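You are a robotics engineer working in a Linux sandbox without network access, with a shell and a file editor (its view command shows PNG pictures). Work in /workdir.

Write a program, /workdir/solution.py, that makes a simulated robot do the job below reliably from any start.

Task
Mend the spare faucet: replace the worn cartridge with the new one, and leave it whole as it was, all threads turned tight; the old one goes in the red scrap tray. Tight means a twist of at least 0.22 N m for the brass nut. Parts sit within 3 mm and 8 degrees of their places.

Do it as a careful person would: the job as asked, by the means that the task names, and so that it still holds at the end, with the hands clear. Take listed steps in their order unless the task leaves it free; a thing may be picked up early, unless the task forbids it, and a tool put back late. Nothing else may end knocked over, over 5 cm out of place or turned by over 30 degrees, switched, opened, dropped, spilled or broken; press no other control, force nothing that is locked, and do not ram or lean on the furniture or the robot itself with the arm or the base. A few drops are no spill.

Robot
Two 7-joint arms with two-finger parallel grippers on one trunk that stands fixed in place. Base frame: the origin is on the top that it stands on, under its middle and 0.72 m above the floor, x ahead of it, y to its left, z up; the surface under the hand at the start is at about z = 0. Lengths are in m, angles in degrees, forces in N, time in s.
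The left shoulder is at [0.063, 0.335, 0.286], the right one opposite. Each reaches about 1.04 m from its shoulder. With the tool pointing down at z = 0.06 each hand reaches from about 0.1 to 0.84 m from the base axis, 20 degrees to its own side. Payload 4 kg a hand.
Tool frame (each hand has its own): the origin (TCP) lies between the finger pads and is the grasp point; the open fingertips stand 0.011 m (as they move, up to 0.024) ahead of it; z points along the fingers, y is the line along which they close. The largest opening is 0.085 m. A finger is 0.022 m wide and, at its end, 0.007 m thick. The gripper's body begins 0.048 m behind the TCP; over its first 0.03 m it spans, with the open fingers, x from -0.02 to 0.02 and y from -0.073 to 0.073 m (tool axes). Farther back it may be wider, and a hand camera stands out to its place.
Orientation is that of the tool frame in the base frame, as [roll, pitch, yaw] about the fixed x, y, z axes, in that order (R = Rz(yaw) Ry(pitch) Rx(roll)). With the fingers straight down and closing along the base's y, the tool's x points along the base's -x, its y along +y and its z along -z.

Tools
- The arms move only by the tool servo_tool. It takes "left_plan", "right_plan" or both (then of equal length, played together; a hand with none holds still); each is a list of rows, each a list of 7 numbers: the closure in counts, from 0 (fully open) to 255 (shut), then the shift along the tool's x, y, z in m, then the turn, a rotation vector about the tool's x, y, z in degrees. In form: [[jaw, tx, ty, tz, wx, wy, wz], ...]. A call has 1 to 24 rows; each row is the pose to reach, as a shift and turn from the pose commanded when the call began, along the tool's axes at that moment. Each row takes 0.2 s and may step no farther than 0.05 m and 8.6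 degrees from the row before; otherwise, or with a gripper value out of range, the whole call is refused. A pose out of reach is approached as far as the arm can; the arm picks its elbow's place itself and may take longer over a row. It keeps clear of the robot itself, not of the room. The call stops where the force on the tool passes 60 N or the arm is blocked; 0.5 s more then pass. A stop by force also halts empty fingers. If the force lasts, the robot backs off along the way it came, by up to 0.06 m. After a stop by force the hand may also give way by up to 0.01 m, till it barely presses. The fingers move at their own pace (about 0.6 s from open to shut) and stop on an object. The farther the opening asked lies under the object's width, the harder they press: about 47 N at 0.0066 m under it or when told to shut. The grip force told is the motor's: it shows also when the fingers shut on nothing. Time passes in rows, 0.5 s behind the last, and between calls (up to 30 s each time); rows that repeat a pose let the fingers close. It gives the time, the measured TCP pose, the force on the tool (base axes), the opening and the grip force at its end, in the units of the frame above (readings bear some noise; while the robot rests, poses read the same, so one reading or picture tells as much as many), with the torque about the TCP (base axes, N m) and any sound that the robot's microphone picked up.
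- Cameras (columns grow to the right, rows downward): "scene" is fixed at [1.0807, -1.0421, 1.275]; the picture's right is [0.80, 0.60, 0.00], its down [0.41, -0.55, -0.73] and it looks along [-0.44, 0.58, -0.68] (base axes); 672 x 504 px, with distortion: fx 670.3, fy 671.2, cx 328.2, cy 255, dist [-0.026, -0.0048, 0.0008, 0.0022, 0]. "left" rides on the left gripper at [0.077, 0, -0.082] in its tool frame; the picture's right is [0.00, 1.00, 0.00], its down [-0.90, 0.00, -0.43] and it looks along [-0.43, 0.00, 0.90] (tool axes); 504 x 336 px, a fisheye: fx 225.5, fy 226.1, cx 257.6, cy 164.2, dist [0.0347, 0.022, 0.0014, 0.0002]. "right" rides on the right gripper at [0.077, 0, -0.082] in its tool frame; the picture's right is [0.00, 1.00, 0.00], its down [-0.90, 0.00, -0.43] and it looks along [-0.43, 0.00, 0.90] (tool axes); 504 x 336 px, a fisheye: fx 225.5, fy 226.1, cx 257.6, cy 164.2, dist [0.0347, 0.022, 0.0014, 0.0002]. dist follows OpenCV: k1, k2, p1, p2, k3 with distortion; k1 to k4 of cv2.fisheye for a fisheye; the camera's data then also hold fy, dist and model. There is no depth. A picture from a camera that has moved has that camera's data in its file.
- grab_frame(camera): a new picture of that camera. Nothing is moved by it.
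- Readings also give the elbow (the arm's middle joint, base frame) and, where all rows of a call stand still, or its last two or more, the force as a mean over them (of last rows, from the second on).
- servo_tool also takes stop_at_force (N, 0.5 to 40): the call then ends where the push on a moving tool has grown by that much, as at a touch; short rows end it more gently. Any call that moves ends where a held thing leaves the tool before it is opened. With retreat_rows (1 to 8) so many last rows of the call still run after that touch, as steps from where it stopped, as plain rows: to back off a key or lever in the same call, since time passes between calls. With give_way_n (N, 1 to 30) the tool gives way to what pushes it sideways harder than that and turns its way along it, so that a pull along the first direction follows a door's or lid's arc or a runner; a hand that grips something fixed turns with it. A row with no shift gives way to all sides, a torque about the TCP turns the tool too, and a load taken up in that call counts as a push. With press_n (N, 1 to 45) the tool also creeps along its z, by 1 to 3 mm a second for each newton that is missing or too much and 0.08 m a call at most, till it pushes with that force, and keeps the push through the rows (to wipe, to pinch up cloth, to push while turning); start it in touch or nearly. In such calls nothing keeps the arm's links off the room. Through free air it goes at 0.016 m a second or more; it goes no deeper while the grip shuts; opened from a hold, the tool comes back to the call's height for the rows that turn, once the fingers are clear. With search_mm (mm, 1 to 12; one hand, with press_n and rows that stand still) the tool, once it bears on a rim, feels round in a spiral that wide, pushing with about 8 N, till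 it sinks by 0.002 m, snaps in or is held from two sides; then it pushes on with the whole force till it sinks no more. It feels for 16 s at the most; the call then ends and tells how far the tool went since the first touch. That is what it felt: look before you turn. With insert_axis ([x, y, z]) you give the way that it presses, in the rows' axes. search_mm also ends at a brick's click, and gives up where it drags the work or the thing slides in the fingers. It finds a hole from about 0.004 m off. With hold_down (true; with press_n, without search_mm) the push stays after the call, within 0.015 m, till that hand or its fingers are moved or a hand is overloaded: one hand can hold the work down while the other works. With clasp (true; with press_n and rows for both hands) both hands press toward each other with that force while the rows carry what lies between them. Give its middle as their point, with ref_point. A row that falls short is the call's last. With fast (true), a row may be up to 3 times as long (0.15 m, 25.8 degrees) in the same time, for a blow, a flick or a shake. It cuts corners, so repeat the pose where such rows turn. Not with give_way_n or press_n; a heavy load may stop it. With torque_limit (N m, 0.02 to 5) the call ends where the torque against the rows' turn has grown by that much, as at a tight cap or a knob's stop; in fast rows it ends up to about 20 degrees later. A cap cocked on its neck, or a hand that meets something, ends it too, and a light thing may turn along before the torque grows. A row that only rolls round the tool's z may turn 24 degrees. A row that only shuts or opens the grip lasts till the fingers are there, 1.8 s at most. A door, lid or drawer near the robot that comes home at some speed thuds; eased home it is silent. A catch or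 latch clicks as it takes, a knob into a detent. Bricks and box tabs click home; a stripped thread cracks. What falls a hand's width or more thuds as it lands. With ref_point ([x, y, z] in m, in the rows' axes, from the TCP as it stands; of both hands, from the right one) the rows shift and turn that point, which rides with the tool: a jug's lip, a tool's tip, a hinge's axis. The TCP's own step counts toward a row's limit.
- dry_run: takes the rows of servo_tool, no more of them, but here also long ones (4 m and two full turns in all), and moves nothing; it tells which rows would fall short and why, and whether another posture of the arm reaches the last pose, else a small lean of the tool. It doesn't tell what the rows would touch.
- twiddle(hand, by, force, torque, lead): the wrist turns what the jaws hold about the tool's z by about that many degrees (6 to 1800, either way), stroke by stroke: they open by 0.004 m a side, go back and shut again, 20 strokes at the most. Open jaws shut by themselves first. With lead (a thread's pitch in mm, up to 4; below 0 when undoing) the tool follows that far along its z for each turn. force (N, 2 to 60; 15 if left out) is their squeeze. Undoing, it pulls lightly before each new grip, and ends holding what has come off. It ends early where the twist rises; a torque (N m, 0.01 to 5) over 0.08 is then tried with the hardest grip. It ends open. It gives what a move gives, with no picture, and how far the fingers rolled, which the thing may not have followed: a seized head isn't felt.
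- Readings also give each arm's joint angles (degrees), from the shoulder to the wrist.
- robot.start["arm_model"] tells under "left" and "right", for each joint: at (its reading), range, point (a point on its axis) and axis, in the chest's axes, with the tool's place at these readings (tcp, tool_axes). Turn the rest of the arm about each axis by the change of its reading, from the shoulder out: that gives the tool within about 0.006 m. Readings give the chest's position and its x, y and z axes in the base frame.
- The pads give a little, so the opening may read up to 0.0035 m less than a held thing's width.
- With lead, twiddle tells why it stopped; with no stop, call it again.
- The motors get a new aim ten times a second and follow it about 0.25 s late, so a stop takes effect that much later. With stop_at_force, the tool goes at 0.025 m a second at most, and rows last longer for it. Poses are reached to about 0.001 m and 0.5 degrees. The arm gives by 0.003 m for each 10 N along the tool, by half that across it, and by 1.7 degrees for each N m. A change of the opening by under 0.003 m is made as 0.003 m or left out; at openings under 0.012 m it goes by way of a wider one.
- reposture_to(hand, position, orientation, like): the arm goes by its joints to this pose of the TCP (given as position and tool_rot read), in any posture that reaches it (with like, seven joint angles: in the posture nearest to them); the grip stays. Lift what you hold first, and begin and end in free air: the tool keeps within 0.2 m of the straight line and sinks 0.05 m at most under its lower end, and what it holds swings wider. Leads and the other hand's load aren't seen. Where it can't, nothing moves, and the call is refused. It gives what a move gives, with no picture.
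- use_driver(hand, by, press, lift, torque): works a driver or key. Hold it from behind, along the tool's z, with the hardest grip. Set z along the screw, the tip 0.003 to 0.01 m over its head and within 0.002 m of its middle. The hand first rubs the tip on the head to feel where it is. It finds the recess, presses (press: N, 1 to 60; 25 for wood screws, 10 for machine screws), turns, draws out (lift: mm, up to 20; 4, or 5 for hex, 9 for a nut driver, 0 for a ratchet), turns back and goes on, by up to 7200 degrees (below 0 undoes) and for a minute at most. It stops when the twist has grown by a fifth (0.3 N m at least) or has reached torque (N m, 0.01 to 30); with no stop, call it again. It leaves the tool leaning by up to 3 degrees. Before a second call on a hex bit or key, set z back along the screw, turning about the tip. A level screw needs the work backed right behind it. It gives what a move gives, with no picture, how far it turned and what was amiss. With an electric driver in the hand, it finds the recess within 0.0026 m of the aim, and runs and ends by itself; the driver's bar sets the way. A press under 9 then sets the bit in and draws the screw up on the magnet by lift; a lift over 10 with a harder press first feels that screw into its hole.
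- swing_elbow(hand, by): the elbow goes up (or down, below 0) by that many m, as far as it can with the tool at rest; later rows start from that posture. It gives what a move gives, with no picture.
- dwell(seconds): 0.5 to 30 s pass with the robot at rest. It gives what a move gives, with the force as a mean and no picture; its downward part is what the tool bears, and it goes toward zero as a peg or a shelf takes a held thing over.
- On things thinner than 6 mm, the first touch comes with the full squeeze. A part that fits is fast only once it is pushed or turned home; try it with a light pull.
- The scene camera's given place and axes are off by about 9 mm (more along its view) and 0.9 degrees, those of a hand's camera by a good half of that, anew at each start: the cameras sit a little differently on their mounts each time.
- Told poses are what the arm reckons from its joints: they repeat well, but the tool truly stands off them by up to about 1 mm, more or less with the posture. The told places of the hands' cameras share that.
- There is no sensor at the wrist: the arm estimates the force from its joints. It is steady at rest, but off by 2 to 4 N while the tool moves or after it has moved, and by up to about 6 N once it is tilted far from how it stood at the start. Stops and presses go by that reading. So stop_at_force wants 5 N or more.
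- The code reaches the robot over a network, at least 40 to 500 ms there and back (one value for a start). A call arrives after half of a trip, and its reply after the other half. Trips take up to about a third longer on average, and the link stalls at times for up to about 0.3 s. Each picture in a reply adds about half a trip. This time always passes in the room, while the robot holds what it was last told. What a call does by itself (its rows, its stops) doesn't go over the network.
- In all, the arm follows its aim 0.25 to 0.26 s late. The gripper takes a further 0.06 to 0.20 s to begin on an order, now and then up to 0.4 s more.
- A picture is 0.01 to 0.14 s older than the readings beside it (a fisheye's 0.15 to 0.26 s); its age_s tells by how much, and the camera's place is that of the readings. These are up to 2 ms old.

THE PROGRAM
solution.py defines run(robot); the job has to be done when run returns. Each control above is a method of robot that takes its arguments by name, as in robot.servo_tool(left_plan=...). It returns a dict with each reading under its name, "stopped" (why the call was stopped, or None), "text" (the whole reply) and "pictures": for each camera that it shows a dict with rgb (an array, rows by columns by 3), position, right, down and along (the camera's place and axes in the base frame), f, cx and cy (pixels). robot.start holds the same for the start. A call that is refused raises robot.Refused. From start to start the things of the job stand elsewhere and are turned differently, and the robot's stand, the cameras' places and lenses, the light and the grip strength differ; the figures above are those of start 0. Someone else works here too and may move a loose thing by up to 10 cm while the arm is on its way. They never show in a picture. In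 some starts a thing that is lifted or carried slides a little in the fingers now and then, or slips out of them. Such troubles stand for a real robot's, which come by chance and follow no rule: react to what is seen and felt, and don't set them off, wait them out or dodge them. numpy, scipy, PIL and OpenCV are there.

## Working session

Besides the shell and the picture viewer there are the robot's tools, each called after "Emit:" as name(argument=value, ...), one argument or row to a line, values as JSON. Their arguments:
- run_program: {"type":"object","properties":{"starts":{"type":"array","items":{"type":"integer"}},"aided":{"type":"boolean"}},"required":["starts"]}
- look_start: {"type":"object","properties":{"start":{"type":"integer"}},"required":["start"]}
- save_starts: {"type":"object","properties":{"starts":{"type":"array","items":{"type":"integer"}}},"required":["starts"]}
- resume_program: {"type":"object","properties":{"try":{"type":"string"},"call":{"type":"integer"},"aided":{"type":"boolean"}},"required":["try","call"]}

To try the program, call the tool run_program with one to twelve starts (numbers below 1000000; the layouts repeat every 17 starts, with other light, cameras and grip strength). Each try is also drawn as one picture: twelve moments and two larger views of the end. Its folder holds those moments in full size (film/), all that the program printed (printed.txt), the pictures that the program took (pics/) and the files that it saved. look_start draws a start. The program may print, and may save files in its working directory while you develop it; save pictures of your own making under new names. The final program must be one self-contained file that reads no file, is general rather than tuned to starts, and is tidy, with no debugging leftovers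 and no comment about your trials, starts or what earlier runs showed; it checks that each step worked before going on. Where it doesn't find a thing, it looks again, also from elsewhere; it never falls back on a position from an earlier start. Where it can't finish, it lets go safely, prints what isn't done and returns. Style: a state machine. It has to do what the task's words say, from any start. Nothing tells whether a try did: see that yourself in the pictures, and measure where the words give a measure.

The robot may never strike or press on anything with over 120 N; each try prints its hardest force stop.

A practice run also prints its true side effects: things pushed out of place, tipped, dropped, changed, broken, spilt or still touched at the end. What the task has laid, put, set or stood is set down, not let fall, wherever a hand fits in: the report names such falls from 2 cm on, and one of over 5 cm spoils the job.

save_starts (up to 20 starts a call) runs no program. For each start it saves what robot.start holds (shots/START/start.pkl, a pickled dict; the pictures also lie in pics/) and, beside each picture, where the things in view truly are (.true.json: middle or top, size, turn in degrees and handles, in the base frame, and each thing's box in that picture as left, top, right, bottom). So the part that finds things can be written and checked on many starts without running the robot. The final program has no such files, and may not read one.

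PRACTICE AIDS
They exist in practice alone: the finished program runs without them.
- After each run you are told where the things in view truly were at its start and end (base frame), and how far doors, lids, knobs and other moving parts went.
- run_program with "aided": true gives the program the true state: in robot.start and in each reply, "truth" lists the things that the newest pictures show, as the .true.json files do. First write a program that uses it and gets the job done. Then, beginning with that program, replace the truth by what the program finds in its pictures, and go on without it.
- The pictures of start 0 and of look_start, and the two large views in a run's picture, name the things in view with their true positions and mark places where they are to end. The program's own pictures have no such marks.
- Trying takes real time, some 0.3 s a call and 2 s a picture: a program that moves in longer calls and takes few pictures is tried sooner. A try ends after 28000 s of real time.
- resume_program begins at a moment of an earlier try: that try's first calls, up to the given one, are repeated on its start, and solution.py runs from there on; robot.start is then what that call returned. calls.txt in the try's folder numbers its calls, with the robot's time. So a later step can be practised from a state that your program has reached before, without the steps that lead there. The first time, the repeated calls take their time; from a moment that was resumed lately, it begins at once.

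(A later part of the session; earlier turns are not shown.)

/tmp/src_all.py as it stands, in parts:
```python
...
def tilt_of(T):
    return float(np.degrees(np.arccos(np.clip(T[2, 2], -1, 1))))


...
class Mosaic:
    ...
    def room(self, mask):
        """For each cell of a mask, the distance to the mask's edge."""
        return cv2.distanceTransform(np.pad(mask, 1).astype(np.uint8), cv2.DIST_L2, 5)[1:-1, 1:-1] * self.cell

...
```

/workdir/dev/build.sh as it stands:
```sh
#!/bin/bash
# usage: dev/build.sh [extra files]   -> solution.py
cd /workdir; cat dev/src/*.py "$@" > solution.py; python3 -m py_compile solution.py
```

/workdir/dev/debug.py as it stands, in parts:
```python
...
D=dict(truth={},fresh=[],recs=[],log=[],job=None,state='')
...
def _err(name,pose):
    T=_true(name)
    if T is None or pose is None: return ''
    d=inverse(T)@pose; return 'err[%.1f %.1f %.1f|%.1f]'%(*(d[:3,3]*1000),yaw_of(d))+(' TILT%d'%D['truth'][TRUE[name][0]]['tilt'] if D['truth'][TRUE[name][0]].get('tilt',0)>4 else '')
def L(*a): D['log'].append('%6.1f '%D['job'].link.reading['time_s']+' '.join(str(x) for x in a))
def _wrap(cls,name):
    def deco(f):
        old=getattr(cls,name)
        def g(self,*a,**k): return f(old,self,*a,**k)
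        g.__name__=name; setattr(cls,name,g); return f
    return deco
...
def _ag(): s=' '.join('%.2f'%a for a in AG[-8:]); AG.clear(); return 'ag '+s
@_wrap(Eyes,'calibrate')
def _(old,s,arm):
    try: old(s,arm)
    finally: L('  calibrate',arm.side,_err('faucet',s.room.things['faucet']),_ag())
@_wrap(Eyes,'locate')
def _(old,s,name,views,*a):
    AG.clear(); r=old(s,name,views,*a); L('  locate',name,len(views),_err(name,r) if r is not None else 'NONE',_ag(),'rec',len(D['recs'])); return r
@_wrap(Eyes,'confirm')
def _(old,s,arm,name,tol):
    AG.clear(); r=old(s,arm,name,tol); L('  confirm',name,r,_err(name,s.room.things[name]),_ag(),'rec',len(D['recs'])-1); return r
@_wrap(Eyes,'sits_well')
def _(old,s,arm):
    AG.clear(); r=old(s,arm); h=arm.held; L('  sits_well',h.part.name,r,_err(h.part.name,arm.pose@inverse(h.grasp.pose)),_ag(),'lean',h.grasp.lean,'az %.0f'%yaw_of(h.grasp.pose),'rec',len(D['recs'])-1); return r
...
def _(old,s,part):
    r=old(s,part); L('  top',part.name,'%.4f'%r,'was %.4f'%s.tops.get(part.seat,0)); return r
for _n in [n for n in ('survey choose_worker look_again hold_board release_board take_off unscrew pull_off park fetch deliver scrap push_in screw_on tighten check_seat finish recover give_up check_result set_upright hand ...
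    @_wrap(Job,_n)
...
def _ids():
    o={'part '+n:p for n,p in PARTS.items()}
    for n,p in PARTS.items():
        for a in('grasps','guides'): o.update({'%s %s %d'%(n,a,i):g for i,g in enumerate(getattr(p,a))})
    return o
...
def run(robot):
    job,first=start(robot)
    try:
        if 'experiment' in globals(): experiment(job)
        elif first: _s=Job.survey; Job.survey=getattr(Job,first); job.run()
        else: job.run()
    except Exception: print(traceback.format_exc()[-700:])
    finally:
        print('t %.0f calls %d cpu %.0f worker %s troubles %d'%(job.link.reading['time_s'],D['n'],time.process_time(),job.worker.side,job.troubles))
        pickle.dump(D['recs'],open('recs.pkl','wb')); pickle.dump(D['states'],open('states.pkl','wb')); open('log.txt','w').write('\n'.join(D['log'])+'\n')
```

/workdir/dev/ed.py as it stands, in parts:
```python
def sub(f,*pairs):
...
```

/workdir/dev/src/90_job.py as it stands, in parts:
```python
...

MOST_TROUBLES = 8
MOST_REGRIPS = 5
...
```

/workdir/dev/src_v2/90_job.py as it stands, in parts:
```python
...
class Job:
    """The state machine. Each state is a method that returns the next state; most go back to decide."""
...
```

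```bash
cd /workdir && cat dev/src/70_eyes.py dev/src/80_plan.py
```

```text
# ---------------------------------------------------------------- looking

TABLE_AREA = (-0.25, -0.9), (1.1, 0.9)
SURVEY_HEIGHT = 0.43
ROUND_TRIP = (-135, -45, 45, 135)
OVERVIEW = 0.25, 0.0
SEARCH_REACH = 0.2
SEARCH_ROUND = [np.zeros(3)] + [0.25 * direction(azimuth) for azimuth in range(0, 360, 60)]
TUMBLE = (0.004, 0.004, 0.003, 6, 6, 6)

# For the things that have a pattern: the yaws to try, the height of the foot, and the least score.
SOUGHT = {"faucet": (range(0, 180, 5), 0.0, 0.55), "red tray": (range(0, 180, 6), 0.0, 0.55),
          "new cartridge": ((0,), TRAY_FLOOR, 0.3), "leaflet": (range(0, 360, 6), 0.0, 0.6)}

# For each thing that is measured: the tool's height and its distance to the side while it looks,
# how far a first guess may be off (m and degrees), and the least share of its edges that have to show.
MEASURED = {
    "faucet": (OVERVIEW, (0.01, 0.01, 0, 0, 0, 5), 0.42),
    "red tray": (OVERVIEW, (0.01, 0.01, 0, 0, 0, 5), 0.42),
    "handle": ((0.1, 0.0), (0.004, 0.004, 0, 0, 0, 5), 0.45),
    "dome": ((0.1, 0.0), (0.004, 0.004, 0, 0, 0, 5), 0.45),
    "nut": ((0.1, 0.0), (0.004, 0.004, 0, 0, 0, 5), 0.42),
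    "worn cartridge": ((0.13, 0.0), (0.004, 0.004, 0, 0, 0, 5), 0.36),
    "new cartridge": ((0.12, 0.07), (0.004, 0.004, 0.003, 0, 0, 4), 0.28),
}

WHOLE_FAUCET = SHAPES["faucet"] + [Solid(solid.corners + part.seat * UP, shows=solid.shows * (part is HANDLE))
                                   for part in (DOME, HANDLE) for solid in SHAPES[part.name]]
ABOUT_FACE = standing(0, -0.08, 0, 180)
COVERS = {name: [solid.corners for solid in SHAPES[name]] for name in PARTS}
COVERS["faucet"] = [solid.corners for solid in SHAPES["faucet"][1:]]


def key_yaw(views, pose):
    """The direction in which the white key interrupts the blue of the new cartridge's barrel, and whether it shows."""
    yaws = np.arange(0, 360, 3)
    points = pose[:3, 3] + np.array([circle(0.0185, z, len(yaws)) for z in (0.018, 0.023, 0.028)])
    total, weights = np.zeros((2, len(yaws)))
    for view in views:
        facing = circle(1, 0, len(yaws)) @ direction(heading(view.camera[:3, 3] - pose[:3, 3]))
        pixels = view.project(points)
        weight = view.sees(pixels, view.distance(points)) * np.maximum(facing - 0.5, 0) ** 2
        total += np.sum(weight * sample(view.maps["blue"], pixels), axis=0)
        weights += weight.sum(axis=0)
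    blue = np.mean([np.roll((total + 0.003) / (weights + 0.005), k) for k in range(-2, 3)], axis=0)
    return float(yaws[blue.argmin()]), blue.min() < 0.4


class Eyes:
    """Takes pictures and keeps the room's things up to date."""

    def __init__(self, link, room):
        self.link, self.room = link, room
        self.casts, self.mounts = {}, {}
        self.saw_key = False    # whether the new cartridge's key showed when it was last measured

    def grab(self, camera, subjects=()):
        """A picture, with what is known to hide parts of it."""
        picture = self.link.call("grab_frame", camera=camera)["pictures"][camera]
        covers = [apply(pose, corners) for name, pose in self.room.things.items() if name not in subjects
                  for corners in COVERS.get(name, ())]
        for arm in self.room.arms:
            if arm.side != camera:
                covers += sphere_corners(arm.spheres(arm.joints))
                continue
            covers += [apply(arm.pose, corners) for corners in finger_corners(min(arm.width, WIDEST))]
            if arm.held and arm.held.part.name not in subjects:
                covers += [apply(arm.pose @ inverse(arm.held.grasp.pose), corners)
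                           for corners in COVERS[arm.held.part.name]]
        return camera, picture, covers

    def develop(self, camera, picture, covers):
        view = View(picture, self.casts[camera])
        view.camera = view.told @ self.mounts.get(camera, np.eye(4))
        view.hide(covers)
        return view

    def shoot(self, arm, *subjects):
        return self.develop(*self.grab(arm.side, subjects))

    def survey(self):
        """Find the things of the job from high above; what does not show is sought from other places."""
        shots = [self.grab("scene")]
        for ahead in (0.47, 0.32, 0.57):
            for arm, turn in product(self.room.arms, (90, 0, -90)):
                pose = arm.within_reach(pointing_down((ahead, arm.shoulder[1], SURVEY_HEIGHT), turn * arm.outward))
                if pose is not None:
                    arm.reposture(pose)
                    shots.append(self.grab(arm.side))
            for camera in {shot[0] for shot in shots}:
                tints_seen = [commonest_tint(picture["rgb"]) for side, picture, _ in shots if side == camera]
                self.casts[camera] = np.median(tints_seen, axis=0)
            views = [self.develop(*shot) for shot in shots]
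            table = Mosaic(views, *TABLE_AREA, 0.01)
            found = {name: self.match(name, views, *TABLE_AREA, 0.01, table.table() > 0.02) for name in SOUGHT}
            missing = [name for name, pose in found.items() if pose is None]
            if not missing:
                break
        if set(missing) - {"leaflet"}:
            raise Trouble("not found: " + ", ".join(missing))
        for name in set(found) - set(missing):
            self.room.put(name, found[name])
        self.room.put("white tray", raised(found["new cartridge"], -TRAY_FLOOR))
        self.room.bare_spots, self.room.edge_distances = table.free_spots(0.05)

    @staticmethod
    def match(name, views, low, high, cell, allowed=True):
        """Where in an area the colours of a thing show, or None."""
        yaws, foot, least = SOUGHT[name]
        groups = [[view] for view in views] if name == "leaflet" else [views]
        mosaics = [Mosaic(group, low, high, cell) for group in groups]
        score, pose = best_match(mosaics, PATTERNS[name], yaws, foot, allowed)
        return pose if score > least else None

    def walk_round(self, arm, centre, viewpoint, subjects):
        """Views of a place from those sides that the arm can get to."""
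        height, aside = viewpoint
        views = []
        for azimuth in heading(centre - arm.shoulder) + np.array(ROUND_TRIP):
            for share, extra in ((1, 0), (0.5, 0), (0, 0), (0, 0.04), (0, 0.09), (0, 0.15)):
                place = centre + share * aside * direction(azimuth) + (height + extra) * UP
                pose = arm.within_reach(pointing_down(place, azimuth))
                if pose is not None and self.room.gap_at(arm, pose) > 0.012 and self.room.route(arm, pose):
                    self.room.travel(arm, pose)
                    views.append(self.shoot(arm, *subjects))
                    break
        return views

    def calibrate(self, arm):
        """Measure the whole faucet, and with it how the arm's camera sits on its mount; False if that fails."""
        viewpoint, spread, least = MEASURED["faucet"]
        for _ in range(3):
            aim = place_of(self.room.things["faucet"])
            views = self.walk_round(arm, aim, viewpoint, self.room.stack)
            board = self.match("faucet", views, aim[:2] - 0.3, aim[:2] + 0.3, 0.005)
            if len(views) < 3 or board is None:
                return False
            board = fit(WHOLE_FAUCET[:1], views, board, spread, FROM_AFAR, calibrate=True)
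            pose = max(board, board @ ABOUT_FACE, key=lambda T: sum(
                agreement(WHOLE_FAUCET[1:], view, fit(WHOLE_FAUCET, [view], T, spread)) for view in views))
            pose = fit(WHOLE_FAUCET, views, pose, spread, FROM_NEAR * 2, calibrate=True)
            self.room.put("faucet", pose)
            if sum(agreement(WHOLE_FAUCET, view, pose) > least for view in views) > 2:
                self.mounts[arm.side] = inverse(views[0].told) @ views[0].camera
                return True
        return False

    def guesses(self, name, views, middle, reach):
        """Poses to start a fit from: the one last known, then what a search of the views turns up."""
        known = self.room.things[name]
        if name in PARTS:
            return [known] + hunt(ATTITUDES[name], views, middle, reach, self.room.floor)[:6]
        pose = self.match(name, views, middle[:2] - 0.3, middle[:2] + 0.3, 0.005)
        if pose is None:
            return [known]
        is_flipped = name == "faucet" and abs(wrap(yaw_of(pose) - yaw_of(known))) > 90
        return [known, pose @ ABOUT_FACE if is_flipped else pose]

    def refined(self, name, views, guess):
        """A guess fitted to the views, with the share of the edges that show; a part may lean on something."""
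        shape, spread = shape_of(name, guess), MEASURED[name][1]
        if name == NEW.name and tilt_of(guess) == 0:
            guess = fit(shape[:1], views, guess, (*spread[:5], 0), FROM_AFAR)
            guess = standing(*guess[:3, 3], key_yaw(views, guess)[0])
        pose = fit(shape, views, guess, spread, FROM_NEAR if name in PARTS else FROM_AFAR)
        choices = [(0.0, pose)] + [(-0.08, fit(shape, views, pose, TUMBLE, FROM_AFAR[2:]))] * (name in PARTS)
        return max(((bias + np.median([agreement(shape, view, T) for view in views]), T) for bias, T in choices),
                   key=lambda pair: pair[0])

    def locate(self, name, views, middle, reach):
        """Note the pose in which the views show a thing best; False if they do not show it."""
        if not views:
            return False
        scores, poses = zip(*(self.refined(name, views, guess) for guess in self.guesses(name, views, middle, reach)))
        best = 0 if scores[0] > max(scores) - 0.02 else np.argmax(scores)
        if scores[best] < MEASURED[name][2]:
            return False
        self.room.put(name, poses[best])
        if name == NEW.name:
            self.saw_key = key_yaw(views, poses[best])[1]
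        return True

    def study(self, arm, name):
        """Measure a thing from all round; False if it is not at or near its place."""
        for _ in range(3):
            aim = self.room.middle(name)
            if not self.locate(name, self.walk_round(arm, aim, MEASURED[name][0], (name,)), aim, 0.0):
                return False
            if flat_distance(aim, self.room.middle(name)) < 0.03:
                return True
        return False

    def seek(self, arm, name, place):
        """Look for a thing round a place from higher up, and study what shows there."""
        views = self.walk_round(arm, place, OVERVIEW, (name,))
        return self.locate(name, views, place, SEARCH_REACH) and self.study(arm, name)

    def confirm(self, arm, name, tolerance):
        """Whether one look from where the hand is shows a thing in its place."""
        known, (_, spread, least) = self.room.things[name], MEASURED[name]
        shape, view = shape_of(name, known), self.shoot(arm, name)
        pose = fit(shape, [view], known, spread, FROM_NEAR if name in PARTS else FROM_AFAR)
        return agreement(shape, view, pose) > 0.8 * least and flat_distance(pose[:3, 3], known[:3, 3]) < tolerance

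    def sits_well(self, arm):
        """Whether the part in a hand still sits where it was gripped."""
        part, grasp = arm.held.part, arm.held.grasp
        shape, view = SHAPES[part.name], self.shoot(arm, part.name)
        poses = [fit(shape, [view], raised(arm.pose @ inverse(grasp.pose), -slide), (0.0007, 0.0007, 0.0007, 0, 0, 1))
                 for slide in (0, 0.006, 0.009, 0.012)]
        return np.argmax([agreement(shape, view, pose) for pose in poses]) == 0


# ---------------------------------------------------------------- choosing grasps and places

TABLE_LIFT = 0.07
SPARE_OPENING = 0.024
STEEPEST_HAND = 47
STROKE = 120
BACK_OFF = 0.06
NO_ARM = np.array([[0, 0, 9, 0.01]])


def is_on_faucet(pose):
    return pose[2, 3] > 0.08


def hover(part, pose, grasp):
    """The tool's pose with a part lifted clear of a place."""
    return raised(pose @ grasp.pose, part.lift if is_on_faucet(pose) else TABLE_LIFT)


def rest_pose(arm):
    return pointing_down(arm.shoulder + 0.4 * direction(30 * arm.outward) + 0.17 * UP, -35 * arm.outward)


def backed_off(tool):
    return tool @ frame((0, 0, -BACK_OFF))


def room_between(grasp, other):
    """The gap between two hands on the same part, be their jaws shut or open."""
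    hands = [np.concatenate([moved_spheres(each.pose, hand_spheres(each.width + spare)) for spare in (0, SPARE_OPENING)])
             for each in (grasp, other)]
    return sphere_gap(*hands)


@cache
def takeovers(part, grasp):
    """The grasps from the top with which a second hand can take a part over, the best first."""
    scored = [(min(room_between(grasp, other), 0.008) - abs(other.lean) / 10000, other) for other in part.grasps]
    return [other for score, other in sorted(scored, key=lambda pair: -pair[0]) if score > LEAST_CLEARANCE][:4]


class Planner:
    """Weighs the ways in which a step can be done."""

    def __init__(self, room):
        self.room = room
        self.dice = np.random.default_rng(0)

    def ease(self, arm, part, pose, grasp, others=None):
        """How well an arm can take or leave a part at a pose with a grasp: about 1 at best, 0 if not at all."""
        tool = pose @ grasp.pose
        if tilt_of(tool) < 180 - STEEPEST_HAND or abs(tool[2, 1]) > 0.26:
            return 0.0
        postures = [arm.posture(T) for T in (tool, raised(tool, 0.03), hover(part, pose, grasp))]
        if any(joints is None for joints in postures):
            return 0.0
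        spheres = np.array([arm.spheres(joints, grasp.width + SPARE_OPENING, NO_LOAD) for joints in postures])
        floor = pose[2, 3] if is_on_faucet(pose) else self.room.floor(tool[None, :3, 3])[0]
        ignore = self.room.stack if is_on_faucet(pose) else (part.name,)
        others = self.room.other_spheres(arm) if others is None else others
        gap = self.room.gaps(spheres, others, ignore, floor).min()
        lifted = moved_spheres(hover(part, pose, grasp), load_of(part, grasp))
        if min(gap, self.room.gaps(lifted[None], others, ignore, floor).min()) < LEAST_CLEARANCE:
            return 0.0
        slack = np.minimum(arm.highest - postures, postures - arm.lowest).min(axis=0)
        comfort = 0.6 * min(gap / CLEARANCE, 1) + 0.2 * min(slack[6] / 25, 1) + 0.2 * min(slack[3] / 10, 1)
        return float(comfort * (1 - abs(grasp.lean) / 100))

    def first_with_route(self, arm, scored, goal_of):
        """Of (score, choice) pairs, the best choice to whose goal the arm has a way; None if there is none."""
        ranked = sorted((pair for pair in scored if pair[0] > 0), key=lambda pair: -pair[0])
        return next((choice for _, choice in ranked[:20] if self.room.route(arm, goal_of(choice))), None)

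    def goals(self, part):
        """The poses in which a part may end."""
        if part is WORN:
            floor = raised(self.room.things["red tray"], TRAY_FLOOR)
            return [floor @ pose for attitude in ATTITUDES[part.name] for pose in attitude.poses[::len(attitude.poses) // 12]]
        return [self.room.seat(part) @ standing(0, 0, 0, yaw) for yaw in (ALL_ROUND if part is NUT else (0,))]

    def ease_at_goal(self, arm, part, grasp):
        if grasp not in part.guides or (part is NUT and grasp.lean):
            return 0.0
        return max(self.ease(arm, part, pose, grasp, NO_ARM) for pose in self.goals(part))

    def can_take(self, arm, part, pose):
        return any(self.ease(arm, part, pose, grasp, NO_ARM) for grasp in part.grasps + part.rescues)

    def grasp_to_pull(self, arm, part):
        pose = self.room.things[part.name]

        def score(grasp):
            ease = self.ease(arm, part, pose, grasp)
            if not ease:
                return 0.0
            weakness = max(part.pull - arm.strength(arm.posture(pose @ grasp.pose)), 0)
            onward = self.ease_at_goal(arm, part, grasp) if part is WORN else 1.0
            return ease * (0.5 + onward) * 0.9 ** weakness

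        grasp = self.first_with_route(arm, [(score(g), g) for g in part.grasps], lambda g: hover(part, pose, g))
        if grasp is None:
            raise Trouble(f"there is no grasp to take the {part.name} off")
        return grasp

    def grasp_to_fetch(self, arm, part, is_true):
        """A grasp that serves all the way to the part's goal, or else one to move it to a handier place."""
        pose = self.room.things[part.name]

        def score(grasp):
            ease = self.ease(arm, part, pose, grasp)
            if not (ease and (grasp.is_from_top or part is WORN or takeovers(part, grasp))):
                return 0.0
            key_in_view = 1.2 if part is NEW and grasp.pose[0, 0] > 0.5 else 1.0
            return ease * (0.01 + is_true * self.ease_at_goal(arm, part, grasp)) * key_in_view

        choices = part.grasps + part.rescues + (part.guides if is_true and part is NEW else [])
        grasp = self.first_with_route(arm, [(score(g), g) for g in choices], lambda g: hover(part, pose, g))
        if grasp is None:
            raise Trouble(f"there is no grasp for the {part.name}")
        return grasp

    def goal_for(self, arm):
        """The best goal for the part in a hand, as it is held; None if it has to be taken anew."""
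        part, grasp = arm.held.part, arm.held.grasp
        if not (arm.held.is_true and self.ease_at_goal(arm, part, grasp)):
            return None
        poses = self.goals(part)
        if part is NUT:
            start = self.stroke_azimuth(arm, 0, 5) + STROKE
            poses = [self.room.seat(NUT) @ standing(0, 0, 0, start - yaw_of(self.room.seat(NUT) @ grasp.pose))]
        scored = [(self.ease(arm, part, pose, grasp), pose) for pose in poses]
        return self.first_with_route(arm, scored, lambda pose: hover(part, pose, grasp))

    def parking_places(self, arms, others):
        """Places on the bare table for these arms, each with a cost: near the faucet and far from the edge is best."""
        spots, edge = self.room.bare_spots[::3], self.room.edge_distances[::3]
        reach = np.array([np.linalg.norm((spots - arm.shoulder)[:, :2], axis=1) for arm in arms])
        balls = np.c_[spots + 0.012 * UP, np.full(len(spots), 0.028)][:, None]
        gaps = self.room.gaps(balls, others, (), 0.0).min(axis=1)
        costs = (np.linalg.norm(spots - place_of(self.room.things["faucet"]), axis=1) + 0.5 * np.abs(reach - 0.42).max(axis=0)
                 + 2 * np.maximum(0.16 - edge, 0) + 5 * np.maximum(0.055 - gaps, 0))
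        kept = (gaps > 0.025) & np.all((reach > 0.25) & (reach < 0.68), axis=0)
        return sorted(zip(costs[kept], spots[kept]), key=lambda pair: pair[0])

    def parking_pose(self, arm, taker):
        """Where to set down the part in a hand, so that the taker can easily take it up for its goal."""
        part, grasp = arm.held.part, arm.held.grasp
        others = self.room.other_spheres(arm)
        guides = sorted((g for g in part.guides if g.is_from_top), key=lambda g: -self.ease_at_goal(taker, part, g))[:3]
        yaw = yaw_of(arm.pose @ inverse(grasp.pose)) - heading(arm.place - arm.shoulder)
        places = self.parking_places((arm, taker), others)
        choices = sorted(product(places[:60] + places[60::len(places) // 60 + 1], range(-135, 181, 45)),
                         key=lambda choice: choice[0][0] + abs(choice[1]) / 1000)
        for least, ((_, place), turn) in product((0.7, 0.3), choices):
            pose = standing(*place, yaw + heading(place - arm.shoulder) + turn)
            spheres = moved_spheres(pose, np.array(part.spheres))
            bare = all(np.linalg.norm(self.room.bare_spots[:, :2] - s[:2], axis=1).min() < 0.03 for s in spheres)
            if (bare and self.room.gaps(spheres[None], others, (), 0.0).min() > 0.055 * least
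                    and self.ease(arm, part, pose, grasp) > least * (1 - abs(grasp.lean) / 100)
                    and any(self.ease(taker, part, pose, g, NO_ARM) > least * (1 - abs(g.lean) / 100) for g in guides)
                    and self.room.route(arm, hover(part, pose, grasp))):
                return pose
        raise Trouble(f"there is no place to set the {part.name} down")

    def meeting(self, giver):
        """A pose of the part in a hand at which the other hand can take it from the top, and the grasp for that."""
        part, given, taker = giver.held.part, giver.held.grasp, self.room.other(giver)
        middle = (giver.shoulder + taker.shoulder) * (0.5, 0.5, 0)
        scored = []
        for taken, _ in product(takeovers(part, given), range(4000)):
            pose = frame(middle + self.dice.uniform((0.2, -0.2, 0.14), (0.65, 0.2, 0.4)))
            pose[:3, :3] = Rotation.from_quat(self.dice.normal(size=4)).as_matrix()
            ways = [(arm, grasp, arm.posture(T)) for arm, grasp in ((giver, given), (taker, taken))
                    for T in (pose @ grasp.pose, backed_off(pose @ grasp.pose))]
            if any(joints is None for _, _, joints in ways):
                continue
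            slack = min(np.minimum(arm.highest - joints, joints - arm.lowest).min() for arm, _, joints in ways)
            spheres = np.array([arm.spheres(joints, grasp.width, NO_LOAD) for arm, grasp, joints in ways])
            if self.room.gaps(spheres, NO_ARM).min() > 0.04 and sphere_gap(spheres[0], spheres[2]) > LEAST_CLEARANCE:
                scored.append((1 + min(slack, 20) / 100 - pose[2, 3] - abs(taken.lean) / 100, (pose, taken)))
        chosen = self.first_with_route(giver, scored, lambda choice: choice[0] @ given.pose)
        if chosen is None:
            raise Trouble(f"the {part.name} cannot be handed over")
        return chosen

    def stroke_azimuth(self, arm, first, step):
        """The azimuth at which the strokes that screw the nut in end; they start a stroke before it."""
        place = place_of(self.room.seat(NUT) @ NUT_FLATS.pose)

        def score(azimuth):
            poses = [pointing_down(place, azimuth + turn) for turn in range(0, STROKE + 1, 30)]
            postures = [arm.posture(pose) for pose in poses]
            if any(joints is None for joints in postures) or np.ptp(np.array(postures)[:, 6]) > STROKE + 30:
                return -1.0
            gap = min(self.room.gap_at(arm, pose, self.room.stack, opening=0.055, load=NO_LOAD) for pose in poses)
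            return min(gap, 0.03) - 0.00005 * abs(postures[2][6])

        azimuth = max(first + np.arange(0, 360, step), key=score)
        if score(azimuth) < 0:
            raise Trouble("there is no room to turn the nut")
        return azimuth

    def holds(self, holder):
        """Poses in which an arm's open fingers bear on the board, with their scores and the poses to come from."""
        worker, faucet = self.room.other(holder), self.room.things["faucet"]
        ahead = heading(faucet[:3, 3] - worker.shoulder)
        postures = [worker.posture(pointing_down(faucet[:3, 3] + 0.155 * UP, ahead + turn)) for turn in range(-150, 151, 50)]
        sweep = np.concatenate([NO_ARM] + [worker.spheres(joints, 0.052) for joints in postures if joints is not None])
        scored = []
        for turn, tilt in product(range(-105, 106, 15), (54, 48, 60)):
            azimuth = yaw_of(faucet) + 90 + turn
            tips = pointing_down(faucet[:3, 3] + 0.036 * direction(azimuth) + BOARD_TOP * UP, azimuth,
                                 tilt * direction(azimuth + 90))
            pose = tips @ frame((-HALF_PAD, 0, -fingertip_reach(WIDEST)))
            entry = raised(pose, 0.03) @ frame((0, 0, -0.09))
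            gap = min(self.room.gap_at(holder, T, self.room.stack, others=sweep) for T in (pose, entry))
            if gap > 0.005:
                scored.append((0.5 + min(gap / CLEARANCE, 1) - abs(tilt - 54) / 40 - abs(turn) / 400, (pose, entry)))
        return scored

    def fitness(self, arm):
        """How well the job goes with this arm as the worker and the other one holding."""
        faucet, cartridge = self.room.things["faucet"], self.room.things["new cartridge"]
        holds = self.holds(self.room.other(arm))
        if not holds or arm.posture(pointing_down(faucet[:3, 3] + 0.225 * UP, heading(faucet[:3, 3] - arm.shoulder))) is None:
            return 0.0
        score, (hold, _) = max(holds, key=lambda pair: pair[0])
        holder = self.room.other(arm)
        places = self.parking_places((arm,), holder.spheres(holder.posture(hold)))
        reach = max(self.ease(arm, NEW, cartridge, grasp, NO_ARM) for grasp in NEW.grasps)
        strain = max(flat_distance(arm.shoulder, faucet[:3, 3]) - 0.5, 0)
        return score * (0.05 + reach) * min(len(places) / 40 + 0.1, 1) * np.exp(-4 * strain)
```

```bash
cd /workdir && cat dev/src/30_view.py dev/src/35_search.py dev/src/40_fit.py; cat dev/lg.sh dev/ed.py dev/recs.py dev/exp_drop.py; ls runs | tail -5
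```

```text
# ---------------------------------------------------------------- pictures

FISHEYE_LIMIT = np.radians(64)


def ramp(values, low, high):
    return np.clip((values - low) / (high - low), 0, 1)


def sample(image, pixels, method=cv2.INTER_LINEAR):
    """The image's values at pixels of any shape."""
    flat = np.nan_to_num(pixels, nan=-9).clip(-9, 9999).reshape(-1, 2).astype(np.float32)
    rows = np.resize(flat, (len(flat) // 500 + 1, 500, 2))
    values = cv2.remap(image, rows, None, method, borderMode=cv2.BORDER_REPLICATE)
    return values.reshape(-1, *image.shape[2:])[:len(flat)].reshape(pixels.shape[:-1] + image.shape[2:])


def tints(rgb):
    """The brightness of the well exposed pixels, and their log ratios of red and of blue to green."""
    pixels = cv2.blur(rgb.astype(np.float32), (5, 5))[::3, ::3].reshape(-1, 3) + 1
    pixels = pixels[(pixels.max(axis=1) > 60) & (pixels.max(axis=1) < 252)]
    return pixels[:, 1], np.log(pixels[:, ::2] / pixels[:, 1:2])


def commonest_tint(rgb):
    """The tint of the grey table, which shows the camera's colour cast."""
    counts, edges, _ = np.histogram2d(*tints(rgb)[1].T, bins=120, range=[(-0.6, 0.6)] * 2)
    counts = cv2.GaussianBlur(counts, (0, 0), 1.5)
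    return edges[list(np.unravel_index(counts.argmax(), counts.shape))] + 0.005


class View:
    """A picture, its camera's pose, and maps of what its colours stand for."""

    def __init__(self, picture, cast):
        self.picture = picture
        self.told = frame(picture["position"])
        self.told[:3, :3] = Rotation.from_matrix(np.c_[picture["right"], picture["down"], picture["along"]]).as_matrix()
        self.camera = self.told
        self.depth = np.full(picture["rgb"].shape[:2], 9, np.float32)
        brightness, tint = tints(picture["rgb"])
        neutral = brightness[np.linalg.norm(tint - cast, axis=1) < 0.05]
        table = np.exp([cast[0], 0, cast[1]]) * (np.median(neutral) if len(neutral) > 200 else 170)
        self.rgb = (picture["rgb"] / table).astype(np.float32)
        self.slopes, self.lines = self.edge_maps()
        self.maps = {**self.colour_maps(), "edges": cv2.GaussianBlur(np.linalg.norm(self.lines, axis=2), (0, 0), 6)}

    def edge_maps(self):
        """The slopes of the colours, and the lines that they form as directions with their angle doubled."""
        smooth = cv2.GaussianBlur(self.rgb, (0, 0), 0.6)
        x, y = (cv2.Scharr(smooth, -1, *way, scale=1 / 32) for way in ((1, 0), (0, 1)))
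        tensor = np.dstack([np.sum(each, axis=2) for each in (x * x - y * y, 2 * x * y, x * x + y * y)])
        tensor = cv2.GaussianBlur(tensor / (tensor[..., 2:] + 0.003), (0, 0), 1.3)
        return np.dstack([x, y]), tensor[..., :2] / (tensor[..., 2:] + 0.25)

    def colour_maps(self):
        red, green, blue = np.log(cv2.GaussianBlur(self.rgb, (0, 0), 0.7) + 0.04).transpose(2, 0, 1)
        warm, cool, light = red - green, blue - green, self.rgb.mean(axis=2)
        return {
            "grey": ramp(np.hypot(warm, cool), 0.2, 0.12) * ramp(light, 0.3, 0.45),
            "wood": ramp(warm, 0.12, 0.25) * ramp(cool + 0.2 * warm, 0.02, -0.06) * ramp(cool + 1.6 * warm, -0.2, 0.0),
            "red": ramp(warm, 0.25, 0.5) * ramp(cool + 0.2 * warm, -0.04, 0.06),
            "blue": ramp(blue - red, 0.2, 0.5) * ramp(cool, 0.1, 0.25) * ramp(self.rgb[..., 2], 0.25, 0.4),
            "brass": ramp(cool, -0.25, -0.5) * ramp(cool + 1.6 * warm, 0.0, -0.2),
        }

    def project(self, points, camera=None):
        """Pixels of points; NaN for those that the lens does not take in."""
        camera = self.camera if camera is None else camera
        x, y, z = np.moveaxis((points - camera[:3, 3]) @ camera[:3, :3], -1, 0)
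        k = self.picture["dist"]
        if self.picture["model"] == "fisheye":
            radius = np.hypot(x, y) + 1e-9
            angle = np.arctan2(radius, z)
            scale = angle * np.polyval([*k[::-1], 1], angle ** 2) / radius
            scale = np.where(angle < FISHEYE_LIMIT, scale, np.nan)
            u, v = x * scale, y * scale
        else:
            z = np.where(z > np.hypot(x, y), z, np.nan)
            x, y = x / z, y / z
            r2 = x * x + y * y
            scale = np.polyval([k[4], k[1], k[0], 1], r2)
            u = x * scale + 2 * k[2] * x * y + k[3] * (r2 + 2 * x * x)
            v = y * scale + 2 * k[3] * x * y + k[2] * (r2 + 2 * y * y)
        return np.stack([self.picture["f"] * u + self.picture["cx"], self.picture["fy"] * v + self.picture["cy"]], -1)

    def distance(self, points):
        return np.linalg.norm(points - self.camera[:3, 3], axis=-1)

    def hide(self, bodies):
        """Mark as not seen what lies behind these convex bodies, each given by its corners."""
        for corners in bodies:
            pixels = self.project(corners)
            pixels = pixels[~np.isnan(pixels[:, 0])]
            if len(pixels) > 2:
                cover = np.full_like(self.depth, 9)
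                cv2.fillConvexPoly(cover, cv2.convexHull(pixels.round().astype(np.int32)), self.distance(corners).min())
                self.depth = np.minimum(self.depth, cover)

    def sees(self, pixels, distance):
        """Whether what is this far off at these pixels is in the picture and not hidden."""
        height, width = self.depth.shape
        inside = np.all((pixels > 2) & (pixels < (width - 3, height - 3)), axis=-1)
        return inside & (sample(self.depth, pixels, cv2.INTER_NEAREST) > distance)


# ---------------------------------------------------------------- searching the table

def spots(xs, ys, z):
    return np.array([(x, y, z) for x in xs for y in ys])


def border(half_x, half_y, z, centre_y=0.0):
    """The four sides of a rectangle, each as points."""
    xs, ys = np.linspace(-0.7, 0.7, 4) * half_x, np.linspace(-0.7, 0.7, 4) * half_y + centre_y
    return [spots([side * half_x], ys, z) for side in (1, -1)] + \
           [spots(xs, [centre_y + side * half_y], z) for side in (1, -1)]


def on_leaflet(*millimetres):
    return apply(LEAFLET_SHEET, np.c_[np.array(millimetres) / 1000, np.zeros(len(millimetres))])


# A pattern is a list of (colour, points); a thing stands where all of its groups of points show their colours.
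PATTERNS = {
    "faucet": [("wood", side) for side in border(0.066, 0.086, BOARD_TOP, -0.04)]
              + [("grey", side) for side in border(0.105, 0.125, 0.017, -0.04)],
    "red tray": [("red", side) for side in border(0.064, 0.049, 0.025)] + [("red", spots([-0.02, 0.02], [0], 0.025))]
                + [("grey", side) for side in border(0.094, 0.079, 0.025)],
    "new cartridge": [("blue", circle(0.012, z, 6)) for z in (0.017, 0.034)] + [("grey", circle(0.042, 0.017, 12))],
    "leaflet": [("wood", on_leaflet(*product((80, 130, 180), (v,)))) for v in (28, 104)]
               + [("wood", on_leaflet((-50, 45), (-20, 45), (10, 45))), ("wood", on_leaflet((-170, 185), (-145, 185))),
                  ("grey", on_leaflet((110, 66), (150, 66))), ("grey", on_leaflet((52, 28), (52, 66), (48, 104))),
                  ("grey", on_leaflet((-100, 28), (-100, 66), (-60, 104))), ("grey", on_leaflet((-190, 104), (-100, 104))),
                  ("grey", on_leaflet(*product((-100, 0, 100, 190), (230,)))),
                  ("grey", on_leaflet(*product((-40, 40, 130), (0,))))],
}


class Mosaic:
    """What several views show on level planes over a part of the table."""

    def __init__(self, views, low, high, cell):
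        self.views, self.cell = views, cell
        self.xs, self.ys = (np.arange(a, b, cell) for a, b in zip(low, high))
        self.layers = {}

    def layer(self, colour, z):
        """For each cell, the share of the views that show this colour there."""
        key = colour, round(z, 3)
        if key not in self.layers:
            points = np.stack([*np.meshgrid(self.xs, self.ys, indexing="ij"), np.full((len(self.xs), len(self.ys)), z)], -1)
            total, weights = np.zeros((2, *points.shape[:2]), np.float32)
            for view in self.views:
                pixels = view.project(points)
                distance = view.distance(points)
                weight = view.sees(pixels, distance) * np.clip((view.camera[2, 3] - z) / distance, 0, 1) ** 2
                total += weight * sample(view.maps[colour], pixels)
                weights += weight
            self.layers[key] = (total + 0.002) / (weights + 0.01)
        return self.layers[key]

    def shifted(self, colour, point):
        layer = self.layer(colour, point[2])
        move = np.float32([[1, 0, -point[1] / self.cell], [0, 1, -point[0] / self.cell]])
        return cv2.warpAffine(layer, move, layer.shape[::-1], borderValue=0.2)

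    def scores(self, pattern, foot, yaw):
        """For each cell, how well a pattern fits there (0 to 1)."""
        groups = [np.mean([self.shifted(colour, point) for point in apply(standing(0, 0, foot, yaw), points)], axis=0)
                  for colour, points in pattern]
        return np.exp(np.mean(np.log(np.array(groups) + 0.02), axis=0))

    def room(self, mask):
        """For each cell of a mask, the distance to the mask's edge."""
        return cv2.distanceTransform(np.pad(mask, 1).astype(np.uint8), cv2.DIST_L2, 5)[1:-1, 1:-1] * self.cell

    def table(self):
        """For each cell, how far it lies inside the outline of the largest bare area."""
        core = self.room(self.layer("grey", 0.0) > 0.7) > 0.025
        labels = cv2.connectedComponents(core.astype(np.uint8))[1]
        largest = labels == 1 + np.bincount(labels[core] - 1, minlength=1).argmax()
        outline = np.zeros(core.shape, np.uint8)
        if largest.any():
            cv2.fillConvexPoly(outline, cv2.convexHull(np.argwhere(largest)[:, ::-1].astype(np.int32)), 1)
        return self.room(cv2.dilate(outline, np.ones((5, 5))))

    def free_spots(self, margin):
        """Places with bare table all round them, and their distances from the table's edge."""
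        inside = self.table()
        free = (self.room(self.layer("grey", 0.0) > 0.7) > margin) & (inside > 0)
        return np.array([(self.xs[i], self.ys[j], 0.0) for i, j in np.argwhere(free)]).reshape(-1, 3), inside[free]


def best_match(mosaics, pattern, yaws, foot, allowed):
    """The pose at which a pattern fits best, and how well; of several mosaics, those that show it count."""
    found = -1.0, None
    for yaw in yaws:
        scores = allowed * np.sum([mosaic.scores(pattern, foot, yaw) ** 4 for mosaic in mosaics], axis=0) ** 0.25
        i, j = np.unravel_index(scores.argmax(), scores.shape)
        if scores[i, j] > found[0]:
            found = float(scores[i, j]), standing(mosaics[0].xs[i], mosaics[0].ys[j], foot, yaw)
    return found


# ---------------------------------------------------------------- fitting a shape to the edges in pictures

FAIR_SLOPE = 0.05
MOUNT_SPREAD = np.array([0.004, 0.004, 0.007, 0.4, 0.4, 0.4])
FROM_NEAR = (3, 2, 1.5, 1, 1, 0.8)
FROM_AFAR = (9, 7, 5, 4) + FROM_NEAR


def doubled(normals):
    """Directions with their angle doubled, so that opposite ones are alike."""
    x, y = normals.T
    return np.c_[x * x - y * y, 2 * x * y]


class Trace:
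    """The edges of a shape that one view should show; the points are in the shape's frame."""

    def __init__(self, shape, view, pose):
        self.view = view
        eye = apply(inverse(pose), view.camera[:3, 3])
        pieces = []
        for solid in (solid for solid in shape if solid.shows):
            points, steps, outward, outline = solid.edges(eye)
            seen = outline if solid.colour else np.ones(len(points), bool)
            for other in (other for other in shape if other is not solid):
                seen = seen & ~other.hides(points, eye)
            pieces.append([each[seen] for each in (points, steps, outward, np.full(len(points), solid.colour or ""),
                                                   np.full(len(points), solid.shows))])
        points, steps, outward, colours, shows = map(np.concatenate, zip(*pieces))
        pixels, ahead, beside = view.project(apply(pose, [points, points + steps, points + outward / 1000]))
        lengths = np.linalg.norm(ahead - pixels, axis=1)
        normals = (ahead - pixels)[:, ::-1] * (1, -1) / (lengths[:, None] + 1e-9)
        normals *= np.sign(np.sum(normals * (beside - pixels), axis=1))[:, None]
        distances = np.linalg.norm(points - eye, axis=1)
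        kept = view.sees(pixels, distances) & (lengths > 0.2) & np.isfinite(normals[:, 0])
        self.points, self.colours, self.pixels, self.normals, self.lengths, self.distances = (
            each[kept] for each in (points, colours, pixels, normals, lengths * shows, distances))

    def profiles(self, offsets):
        """At these distances outside each point: the picture's slope, and how much of an edge that is (0 to 1)."""
        view, normals = self.view, self.normals[:, None]
        at = self.pixels[:, None] + offsets[:, None] * normals
        slopes = sample(view.slopes, at)
        across = np.linalg.norm(slopes[..., :3] * normals[..., :1] + slopes[..., 3:] * normals[..., 1:], axis=-1)
        strength = across / (across + FAIR_SLOPE) * (across / (np.linalg.norm(slopes, axis=-1) + 1e-6)) ** 8
        for colour in set(self.colours) - {""}:
            rows = self.colours == colour
            inner, outer = (sample(view.maps[colour], at[rows] + side * normals[rows]) for side in (-2.5, 2.5))
            strength[rows] *= np.clip(inner - outer, 0, 1)
        return across, strength * view.sees(at, self.distances[:, None])

    def misses(self, blur):
        """How far outside each point its edge lies, in pixels, and how surely."""
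        offsets = np.arange(-2.5 * blur - 1, 2.5 * blur + 1.01, 0.5)
        across, strength = self.profiles(offsets)
        before, here, after = across[:, :-2], across[:, 1:-1], across[:, 2:]
        peaks = (here > before) & (here >= after)
        places = offsets[1:-1] + 0.25 * peaks * (after - before) / np.maximum(2 * here - before - after, 1e-9)
        weights = peaks * strength[:, 1:-1] ** 2 * np.exp(-0.5 * (places / blur) ** 2)
        total = weights.sum(axis=1)
        return np.sum(weights * places, axis=1) / (total + 1e-9), total / (total + 0.05)


def nudged(pose, change):
    """A pose shifted along the base's axes, and turned about them through its own origin."""
    return frame(pose[:3, 3] + change[:3], change[3:]) @ frame(-pose[:3, 3]) @ pose


def fit(shape, views, pose, spread, blurs=FROM_NEAR, calibrate=False):
    """Move a pose, by about the spread (m and degrees), till the shape's edges lie on those in the views.

    With calibrate, the views' camera is moved on its mount as well.
    """
    spread = np.r_[spread, MOUNT_SPREAD * calibrate]
    units = np.diag(spread)[spread > 0]
    state = np.zeros(len(units))
    cameras = {view: view.camera for view in views}

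    def placed(view, values):
        change = values @ units
        return nudged(pose, change[:6]), cameras[view] @ frame(change[6:9], change[9:])

    def outward(trace, values):
        T, camera = placed(trace.view, values)
        return np.sum((trace.view.project(apply(T, trace.points), camera) - trace.pixels) * trace.normals, axis=1)

    for blur in blurs:
        stiffness, pull = np.eye(len(units)), -state
        for view in views:
            trace = Trace(shape, view, placed(view, state)[0])
            misses, sureness = trace.misses(blur)
            slopes = np.nan_to_num([outward(trace, state + step) * 100 for step in np.eye(len(units)) / 100])
            weights = sureness * trace.lengths / blur ** 2
            stiffness += slopes * weights @ slopes.T
            pull = pull + slopes @ (weights * (misses - outward(trace, state)))
        state = state + np.linalg.solve(stiffness, pull)
        for view in views:
            view.camera = placed(view, state)[1]
    return nudged(pose, (state @ units)[:6])


def least_share(values, normals, weights):
    """The mean of values on a shape's edges, taken across the direction in which it is least."""
    across = weights * (circle(1, 0, 12)[:6, :2] @ normals.T) ** 2
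    return np.min(values @ across.T / (across.sum(axis=1) + 5), axis=-1)


def agreement(shape, view, pose):
    """The share of a shape's edges that a view shows where they should be."""
    trace = Trace(shape, view, pose)
    return float(least_share(trace.misses(1.0)[1], trace.normals, trace.lengths))


def scan(shape, view, pose, shifts):
    """For each shift of a pose, how well the shape's edges line up with the lines in a view."""
    trace = Trace(shape, view, frame(shifts.mean(axis=0)) @ pose)
    length = trace.lengths.sum()
    if length < 30:
        return np.zeros(len(shifts))
    picks = np.searchsorted(np.cumsum(trace.lengths), np.arange(0.5, 40) / 40 * length)
    points = apply(pose, trace.points[picks]) + shifts[:, None]
    pixels = view.project(points)
    likeness = np.sum(sample(view.lines, pixels) * doubled(trace.normals[picks]), axis=-1)
    return least_share(likeness * view.sees(pixels, view.distance(points)), trace.normals[picks], length / 40)


TILE = 0.048


def hunt(attitudes, views, middle, reach, floor):
    """Poses in which a part may rest within reach of a place, the likeliest first; floor gives the heights there."""
    steps, count = np.arange(-7.5, 8) * TILE / 16, round(reach / TILE)
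    centres = spots(*[np.arange(-count, count + 1) * TILE] * 2, 0)
    found = []
    for centre in centres[np.linalg.norm(centres, axis=1) <= reach + TILE / 4]:
        shifts = middle + centre + spots(steps, steps, 0)
        shifts[:, 2] = floor(shifts)
        busy = np.median([sample(view.maps["edges"], view.project(shifts + 0.015 * UP)) for view in views], axis=0)
        shifts = shifts[busy > 0.1]
        for attitude in attitudes if len(shifts) else ():
            scores = np.array([[scan(attitude.shape, view, pose, shifts) for view in views] for pose in attitude.poses])
            scores = np.sort(scores, axis=1)[:, -3:].mean(axis=1)
            i, j = np.unravel_index(scores.argmax(), scores.shape)
            found.append((scores[i, j], frame(shifts[j]) @ attitude.poses[i]))
    return [pose for _, pose in sorted(found, key=lambda pair: -pair[0])]
#!/bin/bash
# usage: lg.sh run-prefix [pattern]
for d in /workdir/runs/$1*; do echo "== $(basename $d)"; grep -E "${2:-   top |sits_|locate|TROUBLE|False|REFUSED|thud|calibrate}" $d/log.txt | cut -c1-${3:-150}; done
def sub(f,*pairs):
    p='/workdir/dev/src/'+f if not f.startswith('/') else f
    import glob
    if not f.startswith('/'): p,=glob.glob(p+'*')
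    s=open(p).read()
    for a,b in zip(pairs[::2],pairs[1::2]):
        if isinstance(a,tuple):
            i=s.index(a[0]); j=s.index(a[1],i+1) if a[1] else len(s); s=s[:i]+b+s[j:]
        else:
            assert s.count(a)==1,(s.count(a),a); s=s.replace(a,b)
    open(p,'w').write(s)
import sys; sys.path.insert(0,'/workdir/dev')
from tools import *
from lay import *
TRUE={'faucet':('spare faucet body',(0,0.04)),'handle':('chrome handle',(0,0.0355)),'dome':('chrome dome',(0,0)),'nut':('brass nut',(0,0)),
      'new cartridge':('new cartridge',(-0.001,0)),'worn cartridge':('worn cartridge',(-0.001,0)),'leaflet':('faucet leaflet',(0,0)),'red tray':('red scrap tray',(0,0))}
def load(run): return pickle.load(open(glob.glob('/workdir/runs/%s*/recs.pkl'%run)[0],'rb'))
def true(r,name):
    k,off=TRUE[name]; t=r['truth'][k]
    return standing(*t['centre'][:2],t['foot_top_z'][0],t['yaw'])@frame((*off,0))
def view(r,mount=None):
    v=View(r['picture'],r['cast'] if r['cast'] is not None else commonest_tint(r['picture']['rgb'])); v.camera=v.told@(r['mount'] if mount is None else mount); v.hide([c.astype(float) for c in r['covers']]); v.rec=r
    if r['camera']!='scene':
        rd=r['reading']; s=r['camera']; v.tool=frame(rd[s+'_position']); v.tool[:3,:3]=Rotation.from_euler('xyz',rd[s+'_tool_rot'],degrees=True).as_matrix()
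    return v
def world(R,k,mounted=()):
    r=R[k]; link=Link(FakeRobot({**layouts()[0][1],**r['reading']})); arms=[Arm(link,s) for s in('left','right')]; room=Room(arms); room.things=dict(r['things']); room.mounted=list(mounted)
    room.bare_spots=Mosaic([view(x) for x in R[:7]],*TABLE_AREA,0.01).free_spots(0.05)
    return link,arms,room
def diff(A,B):
    d=inverse(A)@B; return np.r_[d[:3,3]*1000,turn_of(d)]
def fmt(x): return ' '.join('%5.1f'%a for a in x)
def draw(shape,v,pose,half=None,size=500,centre=None,label='',marks=True):
    t=Trace(shape,v,pose); P=t.pixels
    c=(P.min(0)+P.max(0))/2 if centre is None else v.project(apply(pose,centre)); half=half or (P.max(0)-P.min(0)).max()/2+8; sc=size/2/half
    M=np.float32([[sc,0,size/2-sc*c[0]],[0,sc,size/2-sc*c[1]]]); im=cv2.warpAffine(np.ascontiguousarray(v.picture['rgb']),M,(size,size),flags=cv2.INTER_CUBIC)
    m,w=t.misses(1.0)
    for p,ww in zip(P,w) if marks else ():
        q=M@np.r_[p,1]; cv2.circle(im,tuple((q*16).astype(int)),20,(int(255*(1-ww)),int(255*ww),255*(ww<0.5).item()),-1,cv2.LINE_AA,4)
    cv2.putText(im,label,(3,12),0,0.45,(255,255,0),1); return im
def strength(shape,v,pose):
    t=Trace(shape,v,pose)
    if not len(t.points): return 0
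    return t.lengths@t.profiles(np.zeros(1))[1][:,0]/(t.lengths.sum()+10)
def tune(p,keys,score,steps=(0.001,0.0005,0.00025),rounds=1):
    p=dict(p); best=score(p)
    for st in steps:
        for _ in range(rounds):
            for k in keys:
                for sg in(1,-1):
                    while True:
                        q=dict(p); q[k]+=sg*st
                        try: s=score(q)
                        except Exception as e: break
                        if s<=best: break
                        p,best=q,s
    print('%.3f'%best,{k:round(p[k],4) for k in keys}); return p

def drop_and_look(job,rng):
    w=job.worker; part,grasp=w.held.part,w.held.grasp; room=job.room
    pose=job.planner.parking_pose(w); c=place_of(pose)
    tilt=rng.choice([0,65,90,90,115,115]); goal=None
    for t,z in product((tilt,90,65,0),(0.12,0.16,0.2,0.26,0.3)):
        for az in rng.permutation(np.arange(0,360,20)):
            T=pointing_down(c+z*UP,az,-t*direction(az+90))
            if room.gap_at(w,T)>0.015 and room.route(w,T): goal=T; break
        if goal is not None: break
    room.travel(w,goal); w.set_jaws(WIDEST); w.held=None; job.link.call('dwell',seconds=2)
    D['state']='over'; room.things[part.name]=standing(*c); old=MEASURED[part.name]; MEASURED[part.name]=(0.25,0.0)
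    job.eyes.walk_round(w,part.name,(part.name,)); MEASURED[part.name]=old
    tr=D['truth'][TRUE[part.name][0]]
    print(part.name,'t',t,'z',z,'->',tr['tilt'],tr['foot_top_z'],'%.2f'%flat_distance(c,tr['centre']))
    D['state']='near'; room.things[part.name]=standing(*tr['centre'][:2]); MEASURED[part.name]=(0.11,0.0)
    try: job.eyes.walk_round(w,part.name,(part.name,))
    except Trouble as e: print(e)
    MEASURED[part.name]=old
def experiment(job):
    rng=np.random.default_rng(int(abs(job.link.reading['left_position'][0])*1e4))
    state=job.survey
    while state:
        if job.worker.held:
            drop_and_look(job,rng); state=job.decide
            if job.to_place[0] is NEW: return
            if not job.to_remove: job.to_place.pop(0)
        state=state()
039_start137
039_start138
039_start140
039_start142
039_start145
```

```bash
cd /workdir && python3 - <<'E'
import sys; sys.path.insert(0,'dev')
from ed import sub
f='/workdir/dev/debug.py'
sub(f,("@_wrap(Eyes,'calibrate')","@_wrap(Eyes,'confirm')"),'''@_wrap(Eyes,'calibrate')
def _(old,s,arm):
    AG.clear(); r=old(s,arm); L('  calibrate',arm.side,r,_err('faucet',s.room.things['faucet']),_ag()); return r
@_wrap(Eyes,'locate')
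def _(old,s,name,views,*a):
    AG.clear(); t=time.process_time(); r=old(s,name,views,*a); T=s.room.things[name]
    L('  locate',name,len(views),(_err(name,T)+' at %s tilt %.0f'%(np.round(T[:3,3],3).tolist(),tilt_of(T))) if r else 'NONE','sc',' '.join('%.2f'%x for x in SC),'rec',len(D['recs']),'cpu %.0f'%(time.process_time()-t)); SC.clear(); return r
SC=[]
@_wrap(Eyes,'refined')
def _(old,s,*a):
    r=old(s,*a); SC.append(r[0]); return r
''',
"L('  top',part.name,'%.4f'%r,","L('  top',part.name,r,",
"'survey choose_worker look_again hold_board release_board take_off unscrew pull_off park fetch deliver scrap push_in screw_on tighten check_seat finish recover give_up check_result set_upright hand_over'",
"'survey look_again hold_board release_board take_off unscrew pull_off park fetch deliver scrap push_in screw_on tighten check_seat finish recover give_up check_result hand_over nudge'",
"('grasps','guides')","('grasps','guides','rescues')",
"elif first: _s=Job.survey; Job.survey=getattr(Job,first); job.run()",
"""elif first:
            _d=Job.decide
            def once(s): Job.decide=_d; return getattr(s,first)
            Job.decide=once; job.run()""")
sub('90_',"MOST_TROUBLES = 8","MOST_TROUBLES = 12")
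E
dev/build.sh dev/debug.py && echo ok
```

```text
ok
```

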